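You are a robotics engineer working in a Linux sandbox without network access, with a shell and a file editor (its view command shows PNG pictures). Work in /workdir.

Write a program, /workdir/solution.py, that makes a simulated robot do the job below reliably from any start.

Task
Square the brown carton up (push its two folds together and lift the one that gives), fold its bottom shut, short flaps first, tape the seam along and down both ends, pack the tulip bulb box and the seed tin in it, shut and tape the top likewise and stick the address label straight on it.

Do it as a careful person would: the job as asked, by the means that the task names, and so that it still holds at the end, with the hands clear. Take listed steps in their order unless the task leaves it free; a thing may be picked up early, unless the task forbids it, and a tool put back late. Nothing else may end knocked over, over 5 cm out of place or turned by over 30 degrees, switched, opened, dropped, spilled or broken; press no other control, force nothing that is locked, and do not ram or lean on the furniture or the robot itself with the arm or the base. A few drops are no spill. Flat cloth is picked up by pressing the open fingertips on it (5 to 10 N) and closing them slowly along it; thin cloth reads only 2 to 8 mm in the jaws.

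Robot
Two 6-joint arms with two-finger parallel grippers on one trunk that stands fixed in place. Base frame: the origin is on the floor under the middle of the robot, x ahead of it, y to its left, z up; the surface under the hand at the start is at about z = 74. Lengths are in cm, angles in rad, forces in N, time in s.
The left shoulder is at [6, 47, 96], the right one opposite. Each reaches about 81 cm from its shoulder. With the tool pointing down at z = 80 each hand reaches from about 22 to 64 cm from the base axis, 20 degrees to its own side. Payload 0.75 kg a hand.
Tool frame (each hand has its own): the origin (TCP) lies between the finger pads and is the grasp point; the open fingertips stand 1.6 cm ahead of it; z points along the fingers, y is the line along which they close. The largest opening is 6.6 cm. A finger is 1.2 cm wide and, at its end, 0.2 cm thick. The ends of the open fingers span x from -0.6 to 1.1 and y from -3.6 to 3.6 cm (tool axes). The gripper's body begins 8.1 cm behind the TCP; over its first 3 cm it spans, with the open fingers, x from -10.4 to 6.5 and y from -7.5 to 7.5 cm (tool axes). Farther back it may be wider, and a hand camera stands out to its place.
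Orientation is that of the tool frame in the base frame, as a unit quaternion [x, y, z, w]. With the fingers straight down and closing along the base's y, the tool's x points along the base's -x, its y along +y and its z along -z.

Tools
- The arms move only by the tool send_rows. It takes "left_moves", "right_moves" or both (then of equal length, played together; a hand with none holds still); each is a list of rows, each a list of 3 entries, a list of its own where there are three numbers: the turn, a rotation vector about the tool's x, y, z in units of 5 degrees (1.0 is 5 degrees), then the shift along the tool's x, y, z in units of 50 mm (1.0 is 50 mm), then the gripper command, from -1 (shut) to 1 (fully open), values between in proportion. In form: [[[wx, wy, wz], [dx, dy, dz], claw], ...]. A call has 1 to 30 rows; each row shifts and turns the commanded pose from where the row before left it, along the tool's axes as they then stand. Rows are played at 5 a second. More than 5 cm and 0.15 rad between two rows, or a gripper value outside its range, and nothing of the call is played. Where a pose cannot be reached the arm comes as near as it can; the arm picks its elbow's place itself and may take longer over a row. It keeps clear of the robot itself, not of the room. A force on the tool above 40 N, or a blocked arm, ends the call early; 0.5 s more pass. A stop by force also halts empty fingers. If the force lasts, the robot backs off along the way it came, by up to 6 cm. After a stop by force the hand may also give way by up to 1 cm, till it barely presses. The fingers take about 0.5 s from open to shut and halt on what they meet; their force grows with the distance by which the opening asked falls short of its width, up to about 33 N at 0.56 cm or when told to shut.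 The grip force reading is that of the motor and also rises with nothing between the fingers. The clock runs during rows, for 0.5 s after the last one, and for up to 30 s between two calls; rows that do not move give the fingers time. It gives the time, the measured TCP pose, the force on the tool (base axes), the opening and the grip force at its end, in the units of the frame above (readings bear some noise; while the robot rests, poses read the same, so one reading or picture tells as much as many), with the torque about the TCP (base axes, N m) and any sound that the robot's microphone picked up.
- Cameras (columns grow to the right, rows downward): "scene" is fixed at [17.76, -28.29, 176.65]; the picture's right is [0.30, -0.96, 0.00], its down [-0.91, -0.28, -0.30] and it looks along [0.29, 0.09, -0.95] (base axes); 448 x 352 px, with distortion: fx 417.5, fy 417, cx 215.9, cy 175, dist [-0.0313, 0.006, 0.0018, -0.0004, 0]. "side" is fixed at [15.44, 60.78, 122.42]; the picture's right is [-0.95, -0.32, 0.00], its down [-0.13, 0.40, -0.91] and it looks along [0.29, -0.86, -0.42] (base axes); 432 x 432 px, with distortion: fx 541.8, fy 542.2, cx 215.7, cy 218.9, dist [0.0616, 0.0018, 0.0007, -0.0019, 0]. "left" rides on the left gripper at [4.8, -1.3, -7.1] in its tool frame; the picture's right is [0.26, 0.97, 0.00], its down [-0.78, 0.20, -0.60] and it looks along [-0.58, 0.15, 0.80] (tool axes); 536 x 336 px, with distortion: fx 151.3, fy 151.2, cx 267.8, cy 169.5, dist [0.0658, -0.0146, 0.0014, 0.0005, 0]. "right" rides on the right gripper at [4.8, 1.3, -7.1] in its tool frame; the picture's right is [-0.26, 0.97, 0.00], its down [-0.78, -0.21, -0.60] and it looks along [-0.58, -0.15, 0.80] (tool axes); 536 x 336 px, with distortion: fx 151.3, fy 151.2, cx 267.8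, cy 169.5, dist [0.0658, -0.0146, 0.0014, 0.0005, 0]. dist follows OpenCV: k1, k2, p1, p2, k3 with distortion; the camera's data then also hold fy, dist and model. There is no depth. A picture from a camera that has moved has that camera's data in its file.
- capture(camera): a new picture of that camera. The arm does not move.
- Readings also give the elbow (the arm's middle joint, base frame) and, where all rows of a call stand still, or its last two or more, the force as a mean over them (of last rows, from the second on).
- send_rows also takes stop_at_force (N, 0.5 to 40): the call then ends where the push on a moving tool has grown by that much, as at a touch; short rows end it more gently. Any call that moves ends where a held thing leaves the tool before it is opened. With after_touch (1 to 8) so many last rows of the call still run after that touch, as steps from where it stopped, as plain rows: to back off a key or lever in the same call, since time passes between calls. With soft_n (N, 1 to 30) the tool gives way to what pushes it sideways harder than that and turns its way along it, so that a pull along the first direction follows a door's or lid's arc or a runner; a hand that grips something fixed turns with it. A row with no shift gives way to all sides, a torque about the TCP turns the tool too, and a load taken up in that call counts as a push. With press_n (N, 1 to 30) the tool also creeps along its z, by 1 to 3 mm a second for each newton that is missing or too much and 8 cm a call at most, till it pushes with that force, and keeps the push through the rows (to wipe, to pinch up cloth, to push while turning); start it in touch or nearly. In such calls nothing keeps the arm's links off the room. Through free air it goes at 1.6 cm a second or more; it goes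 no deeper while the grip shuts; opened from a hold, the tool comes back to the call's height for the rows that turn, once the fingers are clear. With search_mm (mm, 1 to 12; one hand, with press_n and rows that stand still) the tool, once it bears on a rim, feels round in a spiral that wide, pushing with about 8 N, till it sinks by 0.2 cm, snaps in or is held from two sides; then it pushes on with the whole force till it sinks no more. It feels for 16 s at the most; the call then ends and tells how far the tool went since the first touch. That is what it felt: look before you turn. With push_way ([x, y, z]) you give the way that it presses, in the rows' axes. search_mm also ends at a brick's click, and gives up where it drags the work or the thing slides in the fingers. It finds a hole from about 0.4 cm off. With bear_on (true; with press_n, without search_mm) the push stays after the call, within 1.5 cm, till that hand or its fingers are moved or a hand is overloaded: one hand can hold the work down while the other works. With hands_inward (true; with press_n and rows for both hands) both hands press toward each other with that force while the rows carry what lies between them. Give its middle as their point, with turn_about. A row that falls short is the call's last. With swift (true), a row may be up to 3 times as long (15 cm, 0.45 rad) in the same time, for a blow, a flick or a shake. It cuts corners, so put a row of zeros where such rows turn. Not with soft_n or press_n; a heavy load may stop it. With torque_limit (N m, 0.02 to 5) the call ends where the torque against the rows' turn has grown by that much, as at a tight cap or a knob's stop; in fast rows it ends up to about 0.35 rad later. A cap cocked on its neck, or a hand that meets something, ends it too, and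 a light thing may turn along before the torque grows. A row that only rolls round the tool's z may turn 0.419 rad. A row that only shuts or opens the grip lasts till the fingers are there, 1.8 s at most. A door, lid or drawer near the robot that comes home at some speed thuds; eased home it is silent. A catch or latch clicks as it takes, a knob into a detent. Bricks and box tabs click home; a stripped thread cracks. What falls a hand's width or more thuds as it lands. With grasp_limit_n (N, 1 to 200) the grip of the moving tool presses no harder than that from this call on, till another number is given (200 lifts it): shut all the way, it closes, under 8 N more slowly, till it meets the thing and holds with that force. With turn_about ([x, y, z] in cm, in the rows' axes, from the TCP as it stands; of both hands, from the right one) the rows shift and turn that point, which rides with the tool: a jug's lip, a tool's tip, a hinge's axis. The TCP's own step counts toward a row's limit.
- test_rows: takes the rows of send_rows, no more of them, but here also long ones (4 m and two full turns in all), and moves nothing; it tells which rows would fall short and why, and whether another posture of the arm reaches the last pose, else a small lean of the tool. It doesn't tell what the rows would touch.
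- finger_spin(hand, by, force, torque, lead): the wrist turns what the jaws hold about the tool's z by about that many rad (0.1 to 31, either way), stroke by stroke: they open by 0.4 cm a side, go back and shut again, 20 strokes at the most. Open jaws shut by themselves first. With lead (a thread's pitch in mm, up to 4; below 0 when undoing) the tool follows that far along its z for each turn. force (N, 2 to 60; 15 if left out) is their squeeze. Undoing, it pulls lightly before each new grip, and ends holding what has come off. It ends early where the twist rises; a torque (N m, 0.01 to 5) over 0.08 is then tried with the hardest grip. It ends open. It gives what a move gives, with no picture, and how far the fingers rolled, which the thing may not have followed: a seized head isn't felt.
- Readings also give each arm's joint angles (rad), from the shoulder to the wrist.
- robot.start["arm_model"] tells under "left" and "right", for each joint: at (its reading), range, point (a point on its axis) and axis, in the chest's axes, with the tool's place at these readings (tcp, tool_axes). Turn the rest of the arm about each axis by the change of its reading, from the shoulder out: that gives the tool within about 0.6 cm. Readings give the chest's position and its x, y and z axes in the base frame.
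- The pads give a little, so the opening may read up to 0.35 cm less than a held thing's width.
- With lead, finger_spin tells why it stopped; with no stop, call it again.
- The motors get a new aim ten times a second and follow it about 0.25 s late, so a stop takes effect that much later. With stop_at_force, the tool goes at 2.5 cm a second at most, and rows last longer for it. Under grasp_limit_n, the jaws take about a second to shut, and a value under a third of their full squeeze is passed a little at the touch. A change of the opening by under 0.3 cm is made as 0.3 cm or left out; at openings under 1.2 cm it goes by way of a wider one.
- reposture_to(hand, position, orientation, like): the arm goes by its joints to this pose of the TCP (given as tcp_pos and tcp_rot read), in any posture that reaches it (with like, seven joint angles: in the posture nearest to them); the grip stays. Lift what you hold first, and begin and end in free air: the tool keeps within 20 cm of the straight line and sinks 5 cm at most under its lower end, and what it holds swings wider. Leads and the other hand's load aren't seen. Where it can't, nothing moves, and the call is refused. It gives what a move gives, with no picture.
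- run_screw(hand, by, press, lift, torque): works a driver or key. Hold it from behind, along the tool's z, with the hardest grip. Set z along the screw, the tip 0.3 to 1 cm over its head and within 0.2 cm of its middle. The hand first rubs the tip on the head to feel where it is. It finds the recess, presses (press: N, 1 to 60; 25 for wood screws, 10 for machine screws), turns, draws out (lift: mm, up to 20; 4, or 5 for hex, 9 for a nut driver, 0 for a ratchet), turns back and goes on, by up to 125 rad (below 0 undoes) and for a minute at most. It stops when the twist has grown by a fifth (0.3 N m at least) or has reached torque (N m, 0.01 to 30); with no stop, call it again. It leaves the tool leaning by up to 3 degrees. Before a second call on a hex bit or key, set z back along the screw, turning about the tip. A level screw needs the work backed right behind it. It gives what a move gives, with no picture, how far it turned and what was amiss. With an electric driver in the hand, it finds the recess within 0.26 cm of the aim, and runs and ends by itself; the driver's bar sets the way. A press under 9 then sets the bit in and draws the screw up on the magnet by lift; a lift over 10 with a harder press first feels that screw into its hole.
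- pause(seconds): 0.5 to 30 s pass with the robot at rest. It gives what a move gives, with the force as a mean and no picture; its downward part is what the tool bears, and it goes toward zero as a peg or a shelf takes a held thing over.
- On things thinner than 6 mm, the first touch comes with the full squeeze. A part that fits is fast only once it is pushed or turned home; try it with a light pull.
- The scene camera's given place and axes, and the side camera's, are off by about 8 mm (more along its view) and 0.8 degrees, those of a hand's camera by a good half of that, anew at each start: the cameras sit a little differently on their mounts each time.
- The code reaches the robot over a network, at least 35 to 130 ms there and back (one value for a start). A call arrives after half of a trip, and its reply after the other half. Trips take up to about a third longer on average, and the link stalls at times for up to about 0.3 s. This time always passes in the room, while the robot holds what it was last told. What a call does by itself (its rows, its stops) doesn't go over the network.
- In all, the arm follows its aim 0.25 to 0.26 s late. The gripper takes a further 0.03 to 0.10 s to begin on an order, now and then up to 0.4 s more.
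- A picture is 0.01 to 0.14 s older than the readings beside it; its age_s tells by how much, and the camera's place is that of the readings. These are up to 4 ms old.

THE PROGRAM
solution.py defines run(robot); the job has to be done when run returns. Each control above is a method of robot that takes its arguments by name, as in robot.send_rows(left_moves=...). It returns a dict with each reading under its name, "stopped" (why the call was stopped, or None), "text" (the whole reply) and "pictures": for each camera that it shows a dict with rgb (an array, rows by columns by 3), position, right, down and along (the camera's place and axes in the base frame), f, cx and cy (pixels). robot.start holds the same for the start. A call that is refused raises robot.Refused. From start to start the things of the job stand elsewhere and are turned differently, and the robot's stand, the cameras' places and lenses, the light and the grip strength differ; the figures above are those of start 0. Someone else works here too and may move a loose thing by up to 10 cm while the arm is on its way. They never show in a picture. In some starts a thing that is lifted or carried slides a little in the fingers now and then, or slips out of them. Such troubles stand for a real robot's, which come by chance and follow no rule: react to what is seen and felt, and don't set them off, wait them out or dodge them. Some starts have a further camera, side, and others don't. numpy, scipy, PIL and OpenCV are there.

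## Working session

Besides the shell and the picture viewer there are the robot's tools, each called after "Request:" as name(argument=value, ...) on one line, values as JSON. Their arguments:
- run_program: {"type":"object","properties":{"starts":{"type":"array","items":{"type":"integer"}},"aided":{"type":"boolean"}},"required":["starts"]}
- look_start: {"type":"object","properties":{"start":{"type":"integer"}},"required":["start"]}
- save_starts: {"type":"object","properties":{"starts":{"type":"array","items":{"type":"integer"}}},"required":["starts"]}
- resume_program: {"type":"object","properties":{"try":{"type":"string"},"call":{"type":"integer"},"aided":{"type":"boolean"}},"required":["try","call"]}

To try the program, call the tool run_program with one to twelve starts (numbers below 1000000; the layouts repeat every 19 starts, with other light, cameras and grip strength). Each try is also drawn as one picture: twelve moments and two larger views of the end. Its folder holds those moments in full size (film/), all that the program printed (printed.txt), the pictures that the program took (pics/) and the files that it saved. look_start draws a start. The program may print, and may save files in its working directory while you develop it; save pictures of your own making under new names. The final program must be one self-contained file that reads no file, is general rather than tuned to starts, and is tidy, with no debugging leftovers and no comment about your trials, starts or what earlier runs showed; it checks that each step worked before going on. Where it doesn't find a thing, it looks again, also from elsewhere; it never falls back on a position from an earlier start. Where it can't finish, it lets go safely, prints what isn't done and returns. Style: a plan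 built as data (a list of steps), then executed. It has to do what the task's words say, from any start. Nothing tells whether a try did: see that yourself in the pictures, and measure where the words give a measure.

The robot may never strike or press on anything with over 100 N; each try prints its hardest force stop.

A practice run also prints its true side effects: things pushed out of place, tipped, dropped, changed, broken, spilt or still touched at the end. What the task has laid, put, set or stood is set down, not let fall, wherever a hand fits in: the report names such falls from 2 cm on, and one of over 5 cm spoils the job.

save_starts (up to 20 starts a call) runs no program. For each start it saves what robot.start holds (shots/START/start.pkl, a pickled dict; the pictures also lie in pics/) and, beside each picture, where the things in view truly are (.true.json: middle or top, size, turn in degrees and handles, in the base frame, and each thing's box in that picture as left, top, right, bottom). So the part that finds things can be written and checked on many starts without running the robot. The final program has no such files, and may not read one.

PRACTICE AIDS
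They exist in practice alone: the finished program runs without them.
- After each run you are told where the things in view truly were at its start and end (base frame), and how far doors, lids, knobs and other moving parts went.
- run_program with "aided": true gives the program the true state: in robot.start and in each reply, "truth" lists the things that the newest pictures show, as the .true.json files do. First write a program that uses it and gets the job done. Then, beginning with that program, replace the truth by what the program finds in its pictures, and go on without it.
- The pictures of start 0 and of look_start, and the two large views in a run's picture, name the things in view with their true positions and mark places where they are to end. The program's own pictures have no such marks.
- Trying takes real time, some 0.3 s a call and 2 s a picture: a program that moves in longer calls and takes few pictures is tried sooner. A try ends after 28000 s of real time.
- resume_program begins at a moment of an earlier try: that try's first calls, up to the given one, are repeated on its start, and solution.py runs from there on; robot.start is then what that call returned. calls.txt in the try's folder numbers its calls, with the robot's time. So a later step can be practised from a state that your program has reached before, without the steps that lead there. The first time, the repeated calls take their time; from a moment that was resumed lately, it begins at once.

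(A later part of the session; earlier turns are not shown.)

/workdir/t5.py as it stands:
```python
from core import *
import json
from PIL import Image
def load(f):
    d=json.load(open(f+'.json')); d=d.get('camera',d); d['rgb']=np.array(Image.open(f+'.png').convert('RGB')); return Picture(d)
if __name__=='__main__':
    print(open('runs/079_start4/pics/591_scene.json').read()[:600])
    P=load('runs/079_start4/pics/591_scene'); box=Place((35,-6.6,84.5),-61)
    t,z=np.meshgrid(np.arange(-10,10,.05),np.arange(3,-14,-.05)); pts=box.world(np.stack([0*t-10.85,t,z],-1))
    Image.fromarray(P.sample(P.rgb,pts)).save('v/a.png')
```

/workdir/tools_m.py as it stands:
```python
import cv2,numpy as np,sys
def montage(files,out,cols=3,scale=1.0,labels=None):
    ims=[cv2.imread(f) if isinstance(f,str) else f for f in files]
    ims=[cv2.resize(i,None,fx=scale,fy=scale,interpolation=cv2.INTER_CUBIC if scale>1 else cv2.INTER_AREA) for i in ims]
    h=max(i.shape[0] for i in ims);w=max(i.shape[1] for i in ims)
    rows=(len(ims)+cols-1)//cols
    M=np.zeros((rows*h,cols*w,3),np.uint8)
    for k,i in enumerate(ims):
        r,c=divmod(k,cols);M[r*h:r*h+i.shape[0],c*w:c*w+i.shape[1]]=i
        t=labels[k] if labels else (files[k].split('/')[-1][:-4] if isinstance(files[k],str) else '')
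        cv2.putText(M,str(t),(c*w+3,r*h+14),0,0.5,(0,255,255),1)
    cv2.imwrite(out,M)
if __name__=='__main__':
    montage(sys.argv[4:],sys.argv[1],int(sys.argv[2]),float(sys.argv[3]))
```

```bash
cd /workdir && cat src/70_pack.py src/75_label.py; W=170 ./lg.sh 101_start14 13 16 | head -50
```

```text
# ---------------------------------------------------------------- turning over

def at_ends(axis, angle, off=0, steeper=0):
    """Both hands at the end walls, on the axis that the carton has been turned about by angle."""
    return {hand: tip(axis.at(side * (LONG + CARD / 2 + off)),
                      turn(axis.way(1), angle + lead) @ aim(axis.yaw + 90 + 90 * side, pitch * cos(angle + lead), 180))
            for hand, side, pitch, lead in (("left", -1, 15 + steeper, np.copysign(15, angle)), ("right", 1, 20 + steeper / 2, 0))}


def turn_over(job):
    """Squeeze the end walls between the open fingertips, level with the centre of mass, and roll both hands."""
    rig, goal = job.rig, job.places["packing"]
    start, end = job.box.moved(z=-HIGH - 1.3), goal.moved(z=-HIGH + 1.3)
    high = [Place((*place.p[:2], 98), place.yaw) for place in (start, end)]
    turning = [(high[0].toward(high[1], angle / 180), angle) for angle in range(0, 181, 20)]
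    stages = [(start.moved(z=14), 0, 4), (start, 0, 2), (start, 0), *turning, (end.moved(z=6), 180),
              (end.moved(z=1.5), 180), (end, 180), (end, 180, 2, 10), (end.moved(z=18), 180, 5, 10)]

    def hands(way, part=slice(None)):
        return {hand: [at_ends(axis, way * angle, *more)[hand] for axis, angle, *more in stages[part]] for hand in HANDS}

    way = max((1.0, -1.0), key=lambda w: min(rig.arms[hand].posture(path)[0] for hand, path in hands(w).items()))

    def go(first, last, squeeze=17, lift=0.5, **options):
        axis = stages[first][0]
        rig.move(**hands(way, slice(first, last)), **options,
                 push={"left": axis.way(squeeze, 0, lift), "right": axis.way(-squeeze, 0, lift)})

    rig.left.grip = rig.right.grip = 1
    rig.fly(**hands(way))
    go(1, 2, 0, 0)
    rig.settle(*HANDS)
    go(2, 3, 0, 0, step=0.6)
    rig.press(rows=4, left=start.way(17), right=start.way(-17))
    go(3, 4, step=2)
    job.trace("box")
    go(4, 7)
    go(7, 10)
    go(10, -4, step=2)
    job.trace("box")
    go(-4, -3, step=0.6)
    job.trace("box")
    go(-3, -2, lift=0, step=0.4, hold=1)
    rig.press(rows=3, left=0 * Z, right=0 * Z)
    go(-2, None, 0, 0, step=2)
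    rig.park()
    job.box = goal


def shift_carton(job, goal):
    """Squeeze the end walls of the upright carton and slide it to a place."""
    rig = job.rig
    start, end = (place.moved(z=1.3 - HIGH) for place in (job.box, goal))

    def hands(*stages):
        return {hand: [at_ends(axis.moved(z=up), 180, off, 18)[hand] for axis, up, off in stages] for hand in HANDS}

    rig.left.grip = rig.right.grip = 1
    rig.fly(**hands((start, 14, 3), (start, 0, 0), (end, 0, 0), (end, 14, 3)))
    rig.move(**hands((start, 0, 2)))
    rig.settle(*HANDS, within=0.25)
    rig.move(step=0.8, **hands((start, 0, 0)))
    rig.press(rows=3, left=start.way(13), right=start.way(-13))
    job.trace("box")
    for share in (0.5, 1):
        rig.move(step=1.2, hold=1, push={"left": end.way(13), "right": end.way(-13)}, **hands((start.toward(end, share), 0.3, 0)))
        job.trace("box")
    rig.press(left=0 * Z, right=0 * Z)
    rig.move(**hands((end, 0, 3), (end, 14, 4)))
    rig.park()
    job.box = goal


# ---------------------------------------------------------------- carrying the tulip box and the tin

def best_way(arm, ways, onward=False):
    """Of several paths, the first that keeps well off the joint limits, or else the best; onward: from where the arm is."""
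    rated = []
    for way in ways:
        rated.append((arm.leeway(arm.goal, [arm.target, *way]) if onward else arm.posture(way)[0], way))
        if rated[-1][0] > 0.12:
            break
    return max(rated, key=lambda r: r[0])[1]


def over_item(item, place, up=0, tilt=0, lean=0):
    """The TCP pose at the top of an item that tilts toward the shoulder; the fingers also lean along the item."""
    R = turn(np.cross(heading(azimuth(place.p - SHOULDER["left"])), Z), tilt)
    return Pose(place.at(z=up) + (item.height - 0.02 * lean) * R[:, 2], R @ aim(place.yaw, 90 - lean))


def grasps(item, place):
    """The item's place, turned to each way in which the fingers can take it."""
    outward = azimuth(place.p - SHOULDER["left"])
    if item.oblong:
        return sorted((place, place.moved(yaw=180)), key=lambda turned: abs(wrap(turned.yaw - outward)))
    return [Place(place.p, outward + by) for by in (0, 45, -45, 90, -90, 135, -135)]


def carry(job, item, ways):
    """Take an item by its top along the best of ways(place): over it, at it, ..., just over its goal, at its goal."""
    rig, place = job.rig, job.items[item]
    path = best_way(rig.left, ways(place))
    rig.left.grip = 1
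    rig.fly(left=path)
    rig.move(left=shifted(path[1], 4 * Z))
    rig.settle("left")
    job.confirm_item(item)
    rig.move(left=path[1], step=1)
    rig.jaws(rows=6, limit=15, left=-1)
    job.trace("item", item)
    if abs(rig.left.width - item.width) > 0.8:
        raise Trouble(f"the fingers missed the {item.name}")
    rig.move(left=path[2:-3], step=2.5, push={"left": item.weight * Z})
    rig.settle("left", within=0.25)
    rig.move(left=path[-3:-1], step=1.5)
    rig.settle("left", within=0.25)
    rig.move(left=path[-1], step=0.7, hold=1)
    job.trace("item", item)
    rig.left.push, rig.left.trim = 0 * Z, np.zeros(6)
    rig.jaws(left=grip_for(item.width + 0.9))
    rig.move(left=path[:-5:-1][1:], step=2)
    rig.park()


def move_item(job, item, goal):
    """Stand an item elsewhere on the table."""
    def ways(place):
        for lean, start, turned in product((0, 12, 22, 32, 42), grasps(item, place), (0, 180)):
            if lean == 0 or abs(wrap(start.yaw - azimuth(place.p - SHOULDER["left"]))) < 90:
                end = Place(goal.p, start.yaw + wrap(goal.yaw - start.yaw, 180) * item.oblong + turned)
                yield [over_item(item, at, up, lean=lean) for at, up in (
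                    (start, 8), (start, -0.2), (start, 9.5), (start.toward(end, 0.5), 10),
                    (end, 9.5), (end, 6), (end, 1.5), (end, -0.2))]

    carry(job, item, ways)
    job.items[item] = goal


def pack(job, item):
    """Stand an item in the carton, with the hand turned so that its rail passes between the flaps."""
    box, floor = job.box, -2 * HIGH + 1.5 * CARD
    spot, turned, tilt, lean = item.stowage

    def ways(place):
        for start, yaw in product(grasps(item, place), (turned, -turned)):
            t = 8.6 * sin(lean) * sin(yaw)
            inside = [over_item(item, box.moved(s, t, floor, yaw), *stage, lean) for s, *stage in (
                (-3.5, 19.5, 12 + lean / 2), (min(spot, -2), 9, 7), (spot, 3.2, tilt + 1), (spot, 0, tilt))]
            yield [over_item(item, start, *stage, lean) for stage in ((8, 0), (-0.2, 0), (8, 2), (19.5, 12))] + inside

    carry(job, item, ways)
    job.items[item] = box.moved(spot, 0, floor, turned)


# ---------------------------------------------------------------- the label

PINCHED = 1.8 - LABEL[0] / 2  # where the label is held, from its middle


def at_label(label, az, back=0, z=0, pitch=12):
    pose = label.tool(PINCHED, 0, z, az, pitch, -90)
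    return shifted(pose, -back * heading(label.yaw + az))


def to_label(label, az, pitch):
    """The way of the left hand onto the label's free end, and up with it."""
    return [at_label(label, az, 4.5, 14, pitch), at_label(label, az, 4.5, 0, pitch), at_label(label, az, 0, 0, pitch),
            *[at_label(label.moved(s), az, 0, z, pitch) for s, z in ((-1.5, 1.5), (-3.5, 4), (-6, 9), (-7, 15))]]


def take_label(job, az, pitch):
    """Pinch the end that overhangs the feeder and peel the label off."""
    rig, path = job.rig, to_label(job.label, az, pitch)
    job.label_grip = az, pitch
    rig.left.grip = 0
    rig.fly(left=path)
    rig.move(left=path[1])
    rig.settle("left")
    rig.move(left=path[2], step=1)
    rig.settle("left")
    rig.jaws(rows=5, limit=200, left=-1)
    rig.move(left=path[3:], step=1)
    job.trace("label")


def stick_label(job):
    """Lay the label on the far half of the top; the right fingers dab it down before the left ones let go."""
    rig, box = job.rig, job.box
    goal = box.moved(t=3.4)

    def left(z, pitch=26, back=0):
        return at_label(goal, job.label_grip[0], back, z, pitch)

    def right(s, z):
        return goal.tool(s, 0, z, 180, 65)

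    def dab(s):
        rig.move(right=[shifted(rig.right.target, 1.2 * Z), right(s, 1.5)], push={"right": 0 * Z})
        rig.move(right=right(s, 0.4), step=0.6)
        rig.press(right=-12 * Z)

    rig.right.grip = grip_for(4.2)
    rig.fly(right=[right(14, 14), right(4.5, 0), right(-5, 0)])
    rig.move(left=[left(12, 15), left(8, 15)])
    rig.settle("left")
    job.trace("label")
    rig.move(left=left(3, 20), step=1)
    rig.move(left=left(0.6), step=0.7)
    rig.settle("left")
    job.trace("label")
    rig.move(right=right(4.7, 3))
    rig.settle("right")
    for s in (4.7, 2.2, -0.3):
        dab(s)
    job.trace("label")
    rig.move(left=left(1.1), grip={"left": grip_for(1.2)}, hold=2)
    rig.move(left=left(1.1, back=3), step=0.5)
    job.trace("label")
    rig.move(left=[left(3, back=10), left(14, back=14)], step=2)
    for s in (-2.6, -4.9):
        dab(s)
    rig.move(right=[right(-4.9, 3), right(5, 14)], push={"right": 0 * Z})
    rig.park()
    job.trace("label")
## 13 turn the carton over
 l tip [32.6 -3. 98. ] err [-0.15 -0.03 -0.03] [ 0.1 0.1 -0.1] F [-10. 15. -5.] w 6.57
 r tip [ 43.8 -21.5 98. ] err [ 0.35 -0.35 0.33] [ 0.3 -1. -0.4] F [ 11. -14. -3.] w 6.57
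 backB=90 frontB=90 leftB=90 leftW=89 rightB=90 c=[ 37.6 -12.5 99.1] yaw=-58 ez=-0.00 a=[ 0.01 0.01 -1. ]
 l tip [31.4 5.8 86.6] err [ 0.18 0.17 -0.09] [ 0.5 -0. 0.3] F [-7. 20. 2.] w 6.6
 r tip [ 37.8 -15. 86.6] err [ 0.02 -0.09 0.13] [ 0. -0.4 0. ] F [ 4. -18. 2.] w 6.57
 backB=90 frontB=90 leftB=90 leftW=89 rightB=90 c=[33.6 -4.8 85.3] yaw=-74 ez=-0.01 a=[-0.01 -0.01 1. ]
 l tip [31.4 5.8 82. ] err [ 0.33 0.18 -0.15] [ 0.4 -0.4 0.6] F [-8. 21. 4.] w 6.6
 r tip [ 37.8 -15. 82. ] err [0.5 0.03 0.33] [ 0.1 -1.5 -0.3] F [ 4. -20. 2.] w 6.57
 backB=90 frontB=90 leftB=90 leftW=89 rightB=90 c=[33.7 -4.9 81. ] yaw=-74 ez=0.02 a=[-0.03 0.01 1. ]
 see standing carton (34.4,-4.5,-74) [-0.8 1.3 0.2 1.6 -0.9 0. 0. ] m=0.50 #435 | wall [ 0.3 6.8 -5.2] 0.4
== 14 call 435 t 680
## 14 pack the tulip bulb box
 see standing carton (34.4,-4.5,-74) [-0.8 1.3 0.2 1.6 -0.9 0. 0. ] m=0.50 #435 | wall [ 0.3 6.8 -5.2] 0.4
 see tulip bulb box (52.6,19.7,175) m=0.91 #435 err [0.7 0.3] -0
 see tulip bulb box (52.8,19.6,175) m=0.97 #443 err [0.9 0.2] 0
 l tip [52.6 19.7 79.2] err [ 0.17 -0.04 0.27] [-0. -0.5 0. ] F [-3. 2. 3.] w 5.08
 l tip [34.3 -4.5 80. ] err [ 0.37 -0.23 0.32] [-1.3 -0.4 0.6] F [-2. 4. -1.] w 5.08
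== 15 call 454 t 715
## 15 pack the seed tin
 see standing carton (34.4,-4.5,-74) [-0.7 1.3 -0.2 1.5 -1.2 0. 0. ] m=0.50 #455 | wall [ 0.3 6.9 -5.2] 0.4
 see seed tin (46.5,9.2,-0) m=1.00 #455 err [0.6 0.2] -5
 see seed tin (46.6,9.2,-0) m=1.00 #463 err [0.7 0.2] -5
 l tip [46.9 8.9 79.4] err [3.41 1.35 3.65] [-4.3 -2.7 7.1] F [ 6. 8. 33.] w 0.0
Trouble with 'pack the seed tin': the fingers missed the seed tin
## 15 pack the seed tin
 see standing carton (34.0,-5.0,-72) [-0.6 1.4 -9.7 1.1 -0.8 0. 0. ] m=0.51 #470 | wall [ 0.2 6.8 -5.2] -0.1
 see seed tin (46.5,9.2,-0) m=1.00 #470 err [0.6 0.2] -5
 see seed tin (46.6,9.3,-0) m=1.00 #478 err [0.7 0.3] -5
 l tip [46.9 8.9 79.4] err [ 1.35 -0.48 2.36] [-2.5 -2.5 1. ] F [ 2. 3. 22.] w 0.0
Trouble with 'pack the seed tin': the fingers missed the seed tin
## 15 pack the seed tin
 see standing carton (36.7,-5.7,-68) [ 0.2 0. 11. 0.2 0.6 0. 0. ] m=0.37 #485 | wall [-0.1 2.3 -5.2] -0.7
 see seed tin (46.4,9.7,-0) m=1.00 #485 err [0.6 0.3] -10
 see seed tin (46.5,9.7,-0) m=1.00 #493 err [0.7 0.3] -10
 l tip [46.8 9.4 79.4] err [0.2 0.1 0.16] [-0.1 -0.3 -0.3] F [-2. 1. 4.] w 5.39
 l tip [35.9 0.7 80.3] err [-0.19 -0.45 0.27] [-0.8 -0.3 -0.3] F [-5. 8. 1.] w 5.36
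== 16 call 504 t 798
## 16 slide the carton to where both arms reach it
 see standing carton (36.7,-5.0,-76) [ 0. -0.2 -0.5 0.9 -1.9 0. 0. ] m=0.26 #505 | wall [ 0.4 3.9 -5.2] -0.3
 see standing carton (34.9,-6.0,-72) [ 1. 0.6 -10.2 -1. 0. 0. 0. ] m=0.26 #511 | wall [ 0.3 5.9 -5.2] 3.8
 see standing carton (35.8,-5.5,-70) [-0.2 0. -1.9 -0.2 0. 0. 0. ] m=0.15 #515 | wall [ 0.7 4.8 -5.2] 6.0
Trouble with 'slide the carton to where both arms reach it': the standing carton is not to be seen
## 16 slide the carton to where both arms reach it
 see standing carton (36.7,-5.0,-76) [-0.1 -0.2 -0.5 0.9 -2. 0. 0. ] m=0.26 #519 | wall [ 0.4 3.9 -5.2] -0.3
 see standing carton (34.9,-5.9,-72) [ 1. 0.4 -10.4 -0.8 0. 0. 0. ] m=0.26 #525 | wall [ 0.3 5.9 -5.2] 3.7
 see standing carton (35.9,-5.5,-70) [ 0.1 0. -1.5 -0.4 0. 0. 0. ] m=0.16 #529 | wall [ 0.7 4.8 -5.2] 6.5
Trouble with 'slide the carton to where both arms reach it': the standing carton is not to be seen
## 16 slide the carton to where both arms reach it
 see standing carton (36.7,-5.0,-76) [ 0.1 -0.2 -0.4 0.9 -1.8 0. 0. ] m=0.26 #533 | wall [ 0.4 3.9 -5.2] -0.4
```

```bash
cd /workdir && cat src/80_plan.py; sed -n 1,135p src/30_camera.py
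```

```text
# ---------------------------------------------------------------- finding room for each stage

HAND_BODY = np.vstack([cuboid((-1.3, 1.3), np.linspace(-7.5, 7.5, 5), (-9.8, -7.5)),
                       cuboid((-10.6, -6), (-2.3, 0, 2.3), (-14, -10)),
                       cuboid(6.5, (-2, 2), -8.3), cuboid(5.3, (-2, 2), -7.2),
                       cuboid((-2.5, 2.5), (-3, 3), (-22, -18, -14))])


def hand_points(poses, width=6.6):
    fingers = [cuboid(both_ways(0.6 + 0.28 * back), both_ways(width / 2 + 0.2 + 0.33 * back), FINGERTIP - back)
               for back in (0, 3, 6)]
    return np.vstack([np.vstack([HAND_BODY, *fingers]) @ pose.R.T + pose.p for pose in poses])


def sheet(s, t, z):
    """Points all over a level rectangle with these ends."""
    return cuboid(*[np.linspace(*ends, int((ends[1] - ends[0]) / 3.5) + 2) for ends in (s, t)], z)


def shortfall(*margins):
    return sum(min(margin, 0) ** 2 for margin in margins)


class Need:
    """What a stage needs, in the carton's frame: free room, table underfoot, and hands in reach."""

    def __init__(self, room, feet=None, width=6.6, taping=False, **poses):
        self.room = np.vstack([room, *[hand_points(path, width) for path in poses.values()]])
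        self.feet, self.taping, self.poses = feet, taping, poses

    def strain(self, job, place):
        points = place.world(self.room) + Z
        points = points[points[:, 2] < TABLE + 16]
        gaps = vec(*[block.distance(points).min(initial=9) for block in job.fixtures(not self.taping)])
        margins = [*2 * (gaps - 1.5), *5 * (gaps - 0.9)]
        for hand, path in self.poses.items():
            path = [place.pose(pose) for pose in path]
            reach = [norm(pose.p - HAND * pose.R[:, 2] - SHOULDER[hand]) for pose in path]
            bend = min((abs(q[4]) for pose in path for q in postures(hand, pose)), default=1)
            margins += [58.5 - max(reach), (min(reach) - 20) / 2, 15 * (bend - 0.27)]
        if self.feet is not None:
            margins.append(job.inland(place.world(self.feet)).min() / 2)
        return shortfall(*margins)


@cache
def lying_needs():
    """For sliding the flat carton, for cracking it, for raising its walls, and for leaning them over."""
    across = both_ways(HIGH + FLAP - 1)
    feet, body = cuboid((0, 2 * LONG), both_ways(HIGH + 4), 0), sheet((1, FLAT - 1), across, 0.5)
    leaning = np.vstack([sheet((-z, 2 * LONG), both_ways(HIGH + FLAP + 0.5), z) for z in (0, 4, 7.5, 11)])
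    stops = [behind_left_fold(ORIGIN, s, 0, angle) for s, angle in product((-3, 0), (0, 100))]
    return (Need(body),
            Need(body, feet, 0, left=[at_left_fold(ORIGIN, s, 0, pitch) for s, pitch in ((1, 66), (-1, 66), (-2, 58))],
                 right=[at_right_fold(ORIGIN, 1, z) for z in (0, 10)]),
            Need(body, left=stops, right=[shifted(astride_fold(ORIGIN, 15, 0), 2.2 * X)]),
            Need(leaning, feet, left=stops, right=[astride_fold(ORIGIN, 135)]))


@cache
def pinch_needs(angle):
    """For each direction from which the right hand can pinch the near flap, the most level first."""
    top = top_wall(ORIGIN, angle)
    return {way: Need(top.p, right=to_near_flap(top, *way)[1:]) for way in product((13, 18, 23), (0, -15, -30))}


@cache
def standing_needs(level):
    """With the upper creases at level: for setting the carton down, for folding its flaps, and for taping them."""
    low, turned, slack = TABLE - level, *((0, 2) if level == ON_FLAPS else (180, 1))
    body = sheet(both_ways(LONG + slack), both_ways(WIDE + slack), (low + 2, low + 5))
    feet = cuboid(both_ways(LONG + 2 * slack - 4), both_ways(WIDE + 2 * slack - 4), 0)
    left, right = ([at_ends(ORIGIN.moved(z=-HIGH - 1.3 * cos(turned)), way * turned, 3, turned / 10)[hand] for way in (1.0, -1.0)]
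                   for hand in HANDS)
    holds = [across_seam(ORIGIN), beside_seam(ORIGIN)]
    stages = (-15, 3, -5), (-15, -5, 0), (13, -4.5, -90), (17, -3, -42)
    gun = np.vstack([drum(12.4, 2.5, (-2.5, 2.5), 5.5), cuboid((-6, 0, 6), (-1.2, 1.2), (-1.7, 1.7)),
                     cuboid((22, 24.7), (-4.5, 2), (-3, 0, 3))])
    return (Need(body, feet, left=left, right=right + [ORIGIN.tool(0, WIDE, 5, 90, 87, -90)] * (level == ON_FLAPS)),
            Need(Z, left=[at_short_flap(ORIGIN, -1, 100, -25, 25), at_far_flap(ORIGIN, 90), *holds]),
            Need(np.vstack([gun @ pose.R.T + pose.p for pose in (gun_over(ORIGIN, *stage) for stage in stages)]), taping=True,
                 right=[with_gun(held_pose(*HELD), ORIGIN, *stage) for stage in stages]))


def standing_place(job, level, needs, distance, slew):
    """A free place at about that distance from the left shoulder, with the seam pointing to it within slew."""
    rated = []
    for az, farther, yaw in product(range(-76, -51), (-6, -4.5, -3, -2, -1, 0, 1, 2), range(-slew, 13, 4)):
        place = Place((*(SHOULDER["left"] + (distance + farther) * heading(az))[:2], level), az + yaw)
        dislike = ((az + 61) / 10) ** 2 + (farther / (1.5 if farther > 0 else 4)) ** 2 + (1.2 * yaw / slew) ** 2
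        rated.append((sum(need.strain(job, place) for need in needs) + dislike, place))
    return min(rated, key=lambda r: r[0])[1]


def best_shift(job, flat, leaning, pinches):
    """The strain and the shift of the best place, right of flat, to lean the walls over and pinch the flap."""
    return min((leaning.strain(job, flat.moved(shift)) + shift / 15
                + min(need.strain(job, flat.moved(shift)) + (pitch - 13) / 10 for (pitch, _), need in pinches.items()), shift)
               for shift in (0, 4, 8, 12))


def lying_strain(job, flat):
    """How ill suited a place is for squaring the carton."""
    _, cracking, raising, leaning = lying_needs()
    return (cracking.strain(job, flat) + raising.strain(job, flat) + shortfall((18 - abs(flat.yaw + 88)) / 4)
            + best_shift(job, flat, leaning, pinch_needs(85))[0])


def lying_place(job):
    """Where to square the carton: where it lies, unless there is too little room or reach there."""
    sliding, cracking, raising, _ = lying_needs()
    start = job.flat

    def effort(place):
        return norm(place.at(FLAT / 2) - start.at(FLAT / 2)) / 10 + abs(place.yaw - start.yaw) / 8 + (place is not start)

    places = [start] + [Place((x, y, TABLE), start.yaw + yaw) for x, y, yaw in
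                        product(range(26, 51, 2), range(-18, 7, 2), range(-24, 25, 6))]
    places.sort(key=lambda place: effort(place) + cracking.strain(job, place) + raising.strain(job, place)
                + shortfall((18 - abs(place.yaw + 88)) / 4))
    return min(places[:60], key=lambda place: effort(place) + lying_strain(job, place)
               + sum(sliding.strain(job, start.toward(place, share)) for share in (0.3, 0.6)))


def box_block(box):
    return Block(box, both_ways(LONG + CARD / 2), both_ways(WIDE + CARD / 2), (TABLE - box.p[2], CARD))


def label_grips(job):
    """For each azimuth and pitch of the left fingers at the label: the room that they need, and their drawback."""
    grips = {}
    for az, pitch in product((-20, -30, -10, -40), (12, 20)):
        way = to_label(job.label, az, pitch)
        room = hand_points(way[1:5], 3.3)
        grips[az, pitch] = room, (abs(az + 20) / 20 + (pitch - 12) / 8 + shortfall(
            STAND.distance(room).min() - 0.5, 20 * (job.rig.left.posture(way)[0] - 0.1)))
    return grips


def label_strain(box, room, drawback):
    return drawback + shortfall(box_block(box).distance(room).min() - 1.5)


def labelling_place(job):
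    """Where the shut carton leaves the left hand room at the feeder."""
    ends = at_ends(ORIGIN.moved(z=1.3 - HIGH), 180, 3, 18)
    need = Need(sheet(both_ways(LONG), both_ways(WIDE), -5), cuboid(both_ways(LONG - 3), both_ways(WIDE - 3), 0),
                left=[ends["left"], at_label(ORIGIN.moved(t=3.4), -20, pitch=26)], right=[ends["right"]])
    grips = label_grips(job).values()

    def cost(place):
        way = norm(place.p - job.box.p)
        return min(label_strain(place, *grip) for grip in grips) + (way > 0) * (1 + way / 10 + need.strain(job, place))

    return min((Place(job.box.p + (x, y, 0), job.box.yaw) for x, y in product(range(-6, 9, 2), range(0, -25, -2))), key=cost)


def working_room(job):
    """Points that the carton and the hands will sweep in the stages still to come before packing."""
    points = [job.places["bottom"].world(need.room) for need in standing_needs(ON_FLAPS)]
    points += [job.places["packing"].world(standing_needs(ON_BOTTOM)[0].room)]
    sliding, cracking, raising, leaning = lying_needs()
    flat = job.places["flat"]
    shift = best_shift(job, flat, leaning, pinch_needs(85))[1]
    points += [job.flat.toward(flat, share).world(sliding.room) for share in (0, 0.5)]
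    points += [flat.world(cracking.room), flat.world(raising.room), flat.moved(shift).world(leaning.room)]
    points = np.vstack(points)
    return points[points[:, 2] < TABLE + 11]


def item_strain(job, item, place, room, margin=0):
    """How badly an item at place is in the way, or out of easy reach."""
    reach = norm((place.p - SHOULDER["left"])[:2])
    return shortfall(item_block(item, place).distance(room).min() - 2 - margin, 57 - margin - reach, (reach - 24) / 2)


def footprint(item, place):
    return place.world(sheet(both_ways(item.length / 2), both_ways(item.width / 2), 1))


def crowding(points, blocks):
    return shortfall(*[2 * (block.distance(points, level=True).min() - 3) for block in blocks])


def waiting_places(job, item, room, blocks):
    """The best free places on the table for an item, each with its cost."""
    start, rated = job.items[item], []
    for x, y, yaw in product(range(20, 60, 2), range(0, 44, 2), range(-90, 90, 30) if item.oblong else [0]):
        place = Place((x, y, TABLE), start.yaw * item.oblong + yaw)
        points = footprint(item, place)
        footing = job.inland(points).min() - 2
        if footing > -1:
            rated.append((item_strain(job, item, place, room, 1) + item_strain(job, item, place, room, 4) / 20
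                          + norm(place.p - start.p) / 20 + abs(yaw) / 120 + shortfall(2 * footing) + crowding(points, blocks), place))
    return sorted(rated, key=lambda r: r[0])[:60]


def waiting_place(job, item, room):
    """Where an item can wait, leaving a place for the other one if that has to move as well."""
    other = TIN if item == TULIPS else TULIPS
    ours = waiting_places(job, item, room, [*job.fixtures(), item_block(other, job.items[other])])
    moves = item_strain(job, other, job.items[other], room) > 0.1
    theirs = [(cost, footprint(other, place)) for cost, place in waiting_places(job, other, room, job.fixtures())] if moves else []
    return min(ours, key=lambda r: r[0] + min(
        (cost + crowding(points, [item_block(item, r[1])]) for cost, points in theirs), default=0))[1]


# ---------------------------------------------------------------- pictures and calibration

CELL = 0.25  # cell size of top views
SURVEY = {  # joint angles that show each hand camera the table in many ways
    "left": [(-1.0, 0.35, 1.6, 0.6, 0.7, -1.85), (-0.78, 0.35, 1.4, -0.1, 1.2, -0.85),
             (-1.0, 0.7, 1.05, -0.8, 0.6, -0.7), (-0.9, 0.25, 1.6, -0.05, 1.0, 0.2),
             (-0.45, 0.05, 1.95, -0.85, 1.05, 0.9), (-1.1, 0.45, 1.25, 0.05, 1.3, 1.4),
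             (-0.76, 0.3, 1.5, -0.1, 1.15, 2.1), (-0.8, 0.4, 1.35, -0.75, 0.7, 2.6)],
    "right": [(0.15, -0.24, 2.17, 0.0, 1.17, -1.9), (0.8, -0.05, 1.95, -0.1, 1.05, -1.2),
              (0.5, 0.05, 2.05, 0.85, 0.9, -0.1), (0.65, -0.05, 2.1, -0.45, 0.9, 0.5),
              (-0.05, -0.2, 2.3, 1.25, 1.4, 0.85), (-0.3, -0.2, 2.25, 1.05, 1.0, 1.4),
              (0.9, 0.5, 1.1, -0.2, 1.4, 1.65), (0.7, 0.1, 1.6, 0.0, 1.35, 2.3)]}


class Picture:
    """A picture with its camera's place."""

    covered = True  # whether the grey arms may hide something in it

    def __init__(self, data):
        self.rgb = np.asarray(data["rgb"])
        self.log = np.log(self.rgb.astype(np.float32) + 12)
        self.p = vec(*data["position"])
        self.R = frame(vec(*data["along"]), vec(*data["right"]))
        self.K = np.array([[data["f"], 0, data["cx"]], [0, data.get("fy", data["f"]), data["cy"]], [0, 0, 1]])
        self.dist = vec(*data.get("dist", [0] * 5))

    @cached_property
    def tints(self):
        """Red over green, green over blue and brightness, with the table as the measure of the light."""
        green = is_green(self.log)
        log = self.log - (np.median(self.log[green], 0) if green.mean() > 0.01 else vec(4.55, 4.82, 4.57))
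        return log[..., 0] - log[..., 1] - 0.27, log[..., 1] - log[..., 2] + 0.25, log.mean(-1)

    @cached_property
    def shades(self):
        """For each kind of surface, how much each pixel looks like it, from -1 to 1."""
        warm, yellow, light = self.tints

        def shade(*terms):
            return np.clip(np.min(terms, 0), -1, 1).astype(np.float32)

        colourless = shade((warm + 0.13) / 0.1, (0.16 - warm) / 0.08, (0.21 - yellow) / 0.1)
        pale = shade(colourless, (light - 0.05) / 0.25)
        return {"card": shade((warm + 0.02) / 0.15, (yellow - 0.18) / 0.12),
                "lit card": shade((warm + 0.02) / 0.15, (light - 0.05) / 0.3),
                "red": shade((warm - 0.35) / 0.2, (0.36 - yellow) / 0.2),
                "grey": shade((warm + 0.16) / 0.06, (0.12 - warm) / 0.06, (0.13 - yellow) / 0.06, (0.05 - light) / 0.15),
                "metal": shade(colourless, (light + 0.12) / 0.2), "pale": pale, "paper": pale}

    def nudge(self, by):
        self.p, self.R = self.p + by[:3], rot(by[3:]) @ self.R

    def pixel(self, points):
        local = (np.asarray(points) - self.p) @ self.R
        x, y = np.moveaxis(local[..., :2] / np.maximum(local[..., 2:], 1e-3), -1, 0)
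        k1, k2, p1, p2, k3 = self.dist
        r = np.minimum(x * x + y * y, 4.5)
        gain = 1 + r * (k1 + r * (k2 + r * k3))
        bent = [x * gain + 2 * p1 * x * y + p2 * (r + 2 * x * x), y * gain + p1 * (r + 2 * y * y) + 2 * p2 * x * y]
        return np.stack(bent, -1) * np.diag(self.K)[:2] + self.K[:2, 2]

    def ray(self, pixels):
        pixels = np.asarray(pixels, float)
        flat = cv2.undistortPoints(pixels.reshape(-1, 1, 2), self.K, self.dist).reshape(pixels.shape)
        return np.concatenate([flat, np.ones_like(flat[..., :1])], -1) @ self.R.T

    def ground(self, pixels, z):
        """Where the rays through these pixels meet height z."""
        ray = self.ray(pixels)
        return self.p + ray * (z - self.p[2]) / ray[..., 2:]

    def sample(self, image, points):
        """The image's values at a two-dimensional array of points."""
        where = np.clip(self.pixel(points), -9, 2000).astype(np.float32)
        return cv2.remap(image, where[..., 0], where[..., 1], cv2.INTER_LINEAR)


def floor_grid(z=TABLE, cell=CELL):
    x, y = np.meshgrid(np.arange(85, 10, -cell), np.arange(50, -85, -cell), indexing="ij")
    return np.stack([x, y, np.full_like(x, z)], -1)


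def morph(mask, operation, radius):
    size = 2 * int(radius) + 1
    disk = cv2.getStructuringElement(cv2.MORPH_ELLIPSE, (size, size))
    return cv2.morphologyEx(mask.astype(np.uint8), operation, disk) > 0


def largest(mask):
    labels, count = ndimage.label(mask)
    return labels == 1 + np.argmax(np.bincount(labels.ravel())[1:]) if count else mask


def blur(image, sigma):
    return cv2.GaussianBlur(image.astype(np.float32), (0, 0), sigma)


def is_green(log):
    return (log[..., 1] - log[..., 0] > 0.13) & (log[..., 1] - log[..., 2] > 0.05)


def is_brown(log):
    warmth = log[..., 0] - log[..., 1]
    return (warmth > 0.08) & (warmth < 0.45) & (log[..., 1] - log[..., 2] > 0.2)


def table_map(scene):
    """Points on the table and the flat carton, and which of them are that."""
    points = floor_grid()
    log = scene.sample(scene.log, points)
    card = morph(largest(morph(is_brown(log), cv2.MORPH_OPEN, 4)), cv2.MORPH_CLOSE, 8)
    wood = largest(morph(is_green(log), cv2.MORPH_CLOSE, 2))
    points[..., 2] += blur(morph(card, cv2.MORPH_DILATE, 1), 2)
    return points, morph(morph(wood | card, cv2.MORPH_CLOSE, 3), cv2.MORPH_ERODE, 4)


def drift(points, camera):
    """How what is seen at points of a level plane drifts as the camera shifts and turns."""
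    ray = points - camera
    move = np.concatenate([np.broadcast_to(np.eye(3), (len(ray), 3, 3)), np.cross(np.eye(3), ray[:, None])], 1)
    return move[..., :2] - ray[:, None, :2] * move[..., 2:] / ray[:, None, 2:]


def mismatch(scene, picture, flat, points, usable, scale):
    """Normal equations, in both cameras' poses, of the difference between their top views."""
    ray = points - picture.p
    near = norm(ray, axis=-1)
    seen = (usable & (picture.sample(flat, points) > 0.9) & (-ray[..., 2] > 0.33 * near)).astype(np.float32)
    if seen.sum() * CELL**2 < 300:
        return None
    crop = ndimage.find_objects(seen.astype(int))[0]
    points, seen, shrink = points[crop], seen[crop], max(1, int(scale / CELL / 1.2))
```

```bash
cd /workdir && cat sv.py; ls runs/101_start6/pics | grep -v json | tr '\n' ' ' | cut -c1-1500; cat t13.py; cat mk.py; cat ed.py
```

```text
# sv.py RUN cols scale [filter regex] [first:last] -> v/a.png
import sys,glob,re
from tools_m import *
r=glob.glob(f'runs/{sys.argv[1].zfill(3)}*')[0]
F=[f for f in sorted(glob.glob(r+'/pics/*.png')) if '/000_' not in f and re.search(sys.argv[4] if len(sys.argv)>4 else '',f.split('/')[-1])]
if len(sys.argv)>5: F=eval('F['+sys.argv[5]+']')
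print(len(F)); montage(F,'v/a.png',int(sys.argv[2]),float(sys.argv[3]))
000_left.png 000_right.png 000_scene.png 000_side.png 006_scene.png 009_left.png 013_left.png 016_left.png 020_left.png 023_left.png 027_left.png 030_left.png 034_left.png 037_scene.png 040_right.png 044_right.png 048_right.png 051_right.png 055_right.png 058_right.png 062_right.png 065_right.png 068_scene.png 077_left.png 090_scene.png 097_left.png 109_scene.png 114_left.png 128_scene.png 146_scene.png 177_scene.png 188_scene.png 190_scene.png 192_scene.png 199_scene.png 207_scene.png 224_scene.png 234_scene.png 236_scene.png 240_scene.png 265_scene.png 276_scene.png 286_scene.png 305_scene.png 316_scene.png 317_left.png 320_scene.png 321_left.png 325_right.png 327_right.png 329_right.png 331_right.png 333_right.png 335_right.png 337_right.png 339_right.png 341_right.png 343_right.png 353_right.png 355_right.png 357_right.png 359_right.png 361_right.png 363_right.png 365_right.png 367_right.png 370_right.png 373_right.png 379_scene.png 394_scene.png 397_right.png 409_scene.png 410_left.png 413_right.png 420_scene.png 423_right.png 426_scene.png 429_right.png 
from t7 import *
from t5 import load
import glob,sys
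def getjob(run,ck):
    import io,zlib,pickle
    class U(pickle.Unpickler):
        def persistent_load(s,n): return globals()[n]
    return U(io.BytesIO(zlib.decompress(open(f'runs/{run}/ck_{ck}.bin','rb').read()))).load()
def scenes(run):
    j=getjob(run,1); out=[]
    for f in sorted(glob.glob(f'runs/{run}/pics/*scene.png')):
        P=load(f[:-4]); P.nudge(j.eyes.scene_error); P.name=f.split('/')[-1]; out.append(P)
    return out
def sheet_of(ims,cols):
    w,h=ims[0].size; M=Image.new('RGB',(w*cols,h*((len(ims)+cols-1)//cols)))
    for i,t in enumerate(ims): M.paste(t,(w*(i%cols),h*(i//cols)))
    M.save('v/a.png')
if __name__=='__main__':
    ims=[]
    for run in ('081_start4','081_start0'):
        P=scenes(run)[3]; print(P.name)
        for a,sp in ((2,1),(28,12)):
            g=search(P,tube_shape(a),TABLE,range(-135,-39,5)); p,x,m=locate([P],tube_shape,g,[a],(3,3,10,sp)); print(pl(g),pl(p),x,m); ims.append(draw(P,[put(p,tube_shape(*x))],2).crop((200,150,800,650)))
    sheet_of(ims,2)
# mk.py EXP [N... | RUN:CK] : build solution.py from src/*.py + dev.py + EXP; dry-run it
import sys,glob,base64,subprocess,os
s=''.join(open(f).read() for f in sorted(glob.glob('src/[0-8]*.py')))+open('dev.py').read(); a=sys.argv[2:]
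if a and ':' in a[0]:
    r,c=a[0].split(':'); d=(glob.glob(f'runs/{r}') or glob.glob(f'runs/{int(r):03d}_*'))[0]
    s+=f"SAVED={base64.b64encode(open(f'{d}/ck_{c}.bin','rb').read())!r}\n"
    print(os.path.basename(d),[l for l in open(d+'/log.txt') if f'== {c} ' in l][-1:]); a=[str(int(d.split('start')[-1])%19)]
open('solution.py','w').write(s+open(sys.argv[1]).read())
if a: subprocess.run(['python3','mock2.py',*a])
def sub(f,a,b,n=1):
    import glob
    f=glob.glob(f'/workdir/src/{f}*')[0] if f[0].isdigit() else f
    s=open(f).read(); assert a in s,(f,a); open(f,'w').write(s.replace(a,b) if n==0 else s.replace(a,b,n))
def func(f,name,new):
    """replace a top-level def (or method, if name starts with spaces)"""
    import glob,re
    f=glob.glob(f'/workdir/src/{f}*')[0]; s=open(f).read(); ind=name[:len(name)-len(name.lstrip())]
    m=re.search(r'^'+ind+r'def '+name.strip()+r'\(.*\n(?:(?:'+ind+r'[ \t].*)?\n)*',s,re.M); assert m,name
    old=m.group(0); tail=old[len(old.rstrip('\n')):]
    open(f,'w').write(s[:m.start()]+(new.strip('\n')+tail if new else '')+s[m.end():])
```

```bash
cd /workdir && python3 sv.py 101_start6 3 0.8 '(320_|321_|325_|335_|341_|409_)' && sed -n 175,253p src/30_camera.py && cat t7.py | head -30 && grep -n "def load" -A8 t5.py
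```

```text
6
    return H if likeness > 0.8 else None


class Eyes:
    """Takes pictures and knows where the cameras truly are."""

    def __init__(self, rig):
        self.rig = rig
        self.scene_error = np.zeros(6)
        self.mounts, self.latest = {}, {}
        for hand, arm in rig.arms.items():
            picture, tool = Picture(rig.robot.start["pictures"][hand]), forward(hand, arm.q)
            self.mounts[hand] = Pose(tool.R.T @ (picture.p - tool.p), tool.R.T @ picture.R)

    def capture(self, camera):
        return Picture(self.rig.robot.capture(camera=camera)["pictures"][camera])

    def joints(self, hand, picture):
        """The joint readings that go with a hand picture."""
        R = picture.R @ self.mounts[hand].R.T
        return inverse(hand, Pose(picture.p - R @ self.mounts[hand].p, R), self.rig.arms[hand].q)

    def camera(self, arm, q):
        tool, mount = arm.true(q), self.mounts[arm.hand]
        R = tool.R @ mount.R
        return Pose(tool.p + tool.R @ mount.p + R @ arm.mount[:3], R @ rot(arm.mount[3:]))

    def look(self, camera="scene"):
        """A picture with its camera's true place; the same one till an arm has moved."""
        moves, picture = self.latest.get(camera, (None, None))
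        if moves == self.rig.moves:
            return picture
        picture = self.capture(camera)
        self.latest[camera] = self.rig.moves, picture
        if camera == "scene":
            picture.nudge(self.scene_error)
            picture.covered = not all(arm.parked for arm in self.rig.arms.values())
        else:
            picture.p, picture.R = self.camera(self.rig.arms[camera], self.joints(camera, picture))
        return picture

    def survey(self, hand):
        """Find the hand camera's place, as the scene camera has it, in many postures."""
        scene, shots = self.capture("scene"), []
        for q in SURVEY[hand]:
            self.rig.swing(**{hand: vec(*q)})
            self.rig.stay(hand, rows=2)
            picture = self.capture(hand)
            shots.append((picture, self.joints(hand, picture)))
        self.rig.swing(**{hand: PARK[hand]})
        points, usable = table_map(scene)
        fits = [(picture, q, register(scene, picture, points, usable)) for picture, q in shots]
        return [(hand, q, Pose(picture.p, picture.R), H) for picture, q, H in fits if H is not None]

    def calibrate(self, views):
        """Fit the joints' offsets and the cameras' errors to surveyed views; give each view's misfit."""
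        spread = np.r_[0.5, 0.5, 0.8, rad([0.5] * 3), np.tile(
            np.r_[rad([1.2, 0.4, 0.4, 3, 2, 2]), [0.15] * 3, 0.35, 0.35, 0.6, rad([0.35] * 3)], 2)]
        slack = np.diag(vec(0.1, 0.1, 0.1, 0.002, 0.002, 0.002) ** 2)
        terms = [(np.linalg.solve(H[:6, :6], H[:6, 6:]),
                  np.linalg.cholesky(np.linalg.inv(np.linalg.inv(H[:6, :6]) + slack)).T) for *_, H in views]

        def errors(x):
            self.scene_error, *parts = np.split(x * spread, [6, 12, 15, 21, 27, 30])
            for i, arm in enumerate(self.rig.arms.values()):
                arm.offset, arm.base, arm.mount = parts[3 * i:3 * i + 3]
            found = []
            for (hand, q, seen, _), (coupling, weight) in zip(views, terms):
                model = self.camera(self.rig.arms[hand], q)
                error = np.r_[model.p - seen.p, rotvec(model.R @ seen.R.T)]
                found.append(weight @ (error + coupling @ self.scene_error))
            return np.array(found)

        x, trust = np.zeros(len(spread)), np.ones((len(views), 1))
        for _ in range(4):
            x = least_squares(lambda v: np.r_[(trust * errors(v)).ravel(), v], x, method="lm", xtol=1e-3).x
            misfit = (errors(x) ** 2).sum(1)
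            trust = (1 + misfit[:, None] / 20) ** -0.5
        return misfit
from lay3 import *
from PIL import Image,ImageDraw
import time
def draw(P,items,k=2):
    im=Image.fromarray(P.rgb).resize((P.rgb.shape[1]*k,P.rgb.shape[0]*k),Image.BICUBIC); d=ImageDraw.Draw(im)
    for parts in items:
        for _,c in parts:
            w,_=rim(P,c)
            for u in P.pixel(w@c): d.point(tuple((u+0.5)*k),fill=(0,255,255))
    return im
put=lambda pl,sh:[(s,pl.world(c)) for s,c in sh]
if __name__=='__main__':
  for n in range(19):
    s,T,L=layout(n); P=Picture(s['pictures']['scene']); t0=time.time(); out=[]
    def rep(k,pl,m,tp,ty,per): out.append(f"{k} {m:.2f} {(pl.p-tp)[:2].round(1)} {wrap(pl.yaw-ty,per):.0f}")
    pl,x,m=locate([P],tube_shape,search(P,tube_shape(2),TABLE,range(-140,-39,5)),(2,),(3,3,10,0.5)); rep('flat',pl,m,L.p,L.yaw,360)
    sh=label_shape()+[('grey',cuboid((6.2,8.5),(-6,6),0)),('grey',cuboid((-3,8),(4.3,6),0)),('grey',cuboid((-3,8),(-6,-4.3),0))]
    lb,x,m=locate([P],label_shape,search(P,sh,LABEL_LEVEL,range(-180,180,10))); t=T['address label']; rep('lab',lb,m,vec(*t['centre']),t['yaw']+90,360); av=[Block(lb,(-7,9),(-7,7),(-9,1))]
    for it in (TULIPS,TIN):
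        pl,x,m=locate([P],lambda:item_shape(it),search(P,item_shape(it),TABLE,range(0,180,10) if it.oblong else [0],av)); t=T[it.name]; rep(it.name[:3],pl,m,vec(*t['centre']),t['yaw'] if it.oblong else pl.yaw,180); av.append(Block(pl,(-8,8),(-4,4),(0,7)))
    pl,x,m=locate([P],gun_shape,search(P,gun_shape()[:2],GUN_LEVEL,range(-180,180,10)))
    if 'red tape gun' in T: t=T['red tape gun']; rep('gun',pl,m,vec(*t['handles'][0]),t['yaw'],360)
    else: out.append(f'gun {m:.2f} yaw {pl.yaw:.0f}')
    print(n,' | '.join(out))
  print(time.time()-t0)
4:def load(f):
5-    d=json.load(open(f+'.json')); d=d.get('camera',d); d['rgb']=np.array(Image.open(f+'.png').convert('RGB')); return Picture(d)
6-if __name__=='__main__':
7-    print(open('runs/079_start4/pics/591_scene.json').read()[:600])
8-    P=load('runs/079_start4/pics/591_scene'); box=Place((35,-6.6,84.5),-61)
9-    t,z=np.meshgrid(np.arange(-10,10,.05),np.arange(3,-14,-.05)); pts=box.world(np.stack([0*t-10.85,t,z],-1))
10-    Image.fromarray(P.sample(P.rgb,pts)).save('v/a.png')
```

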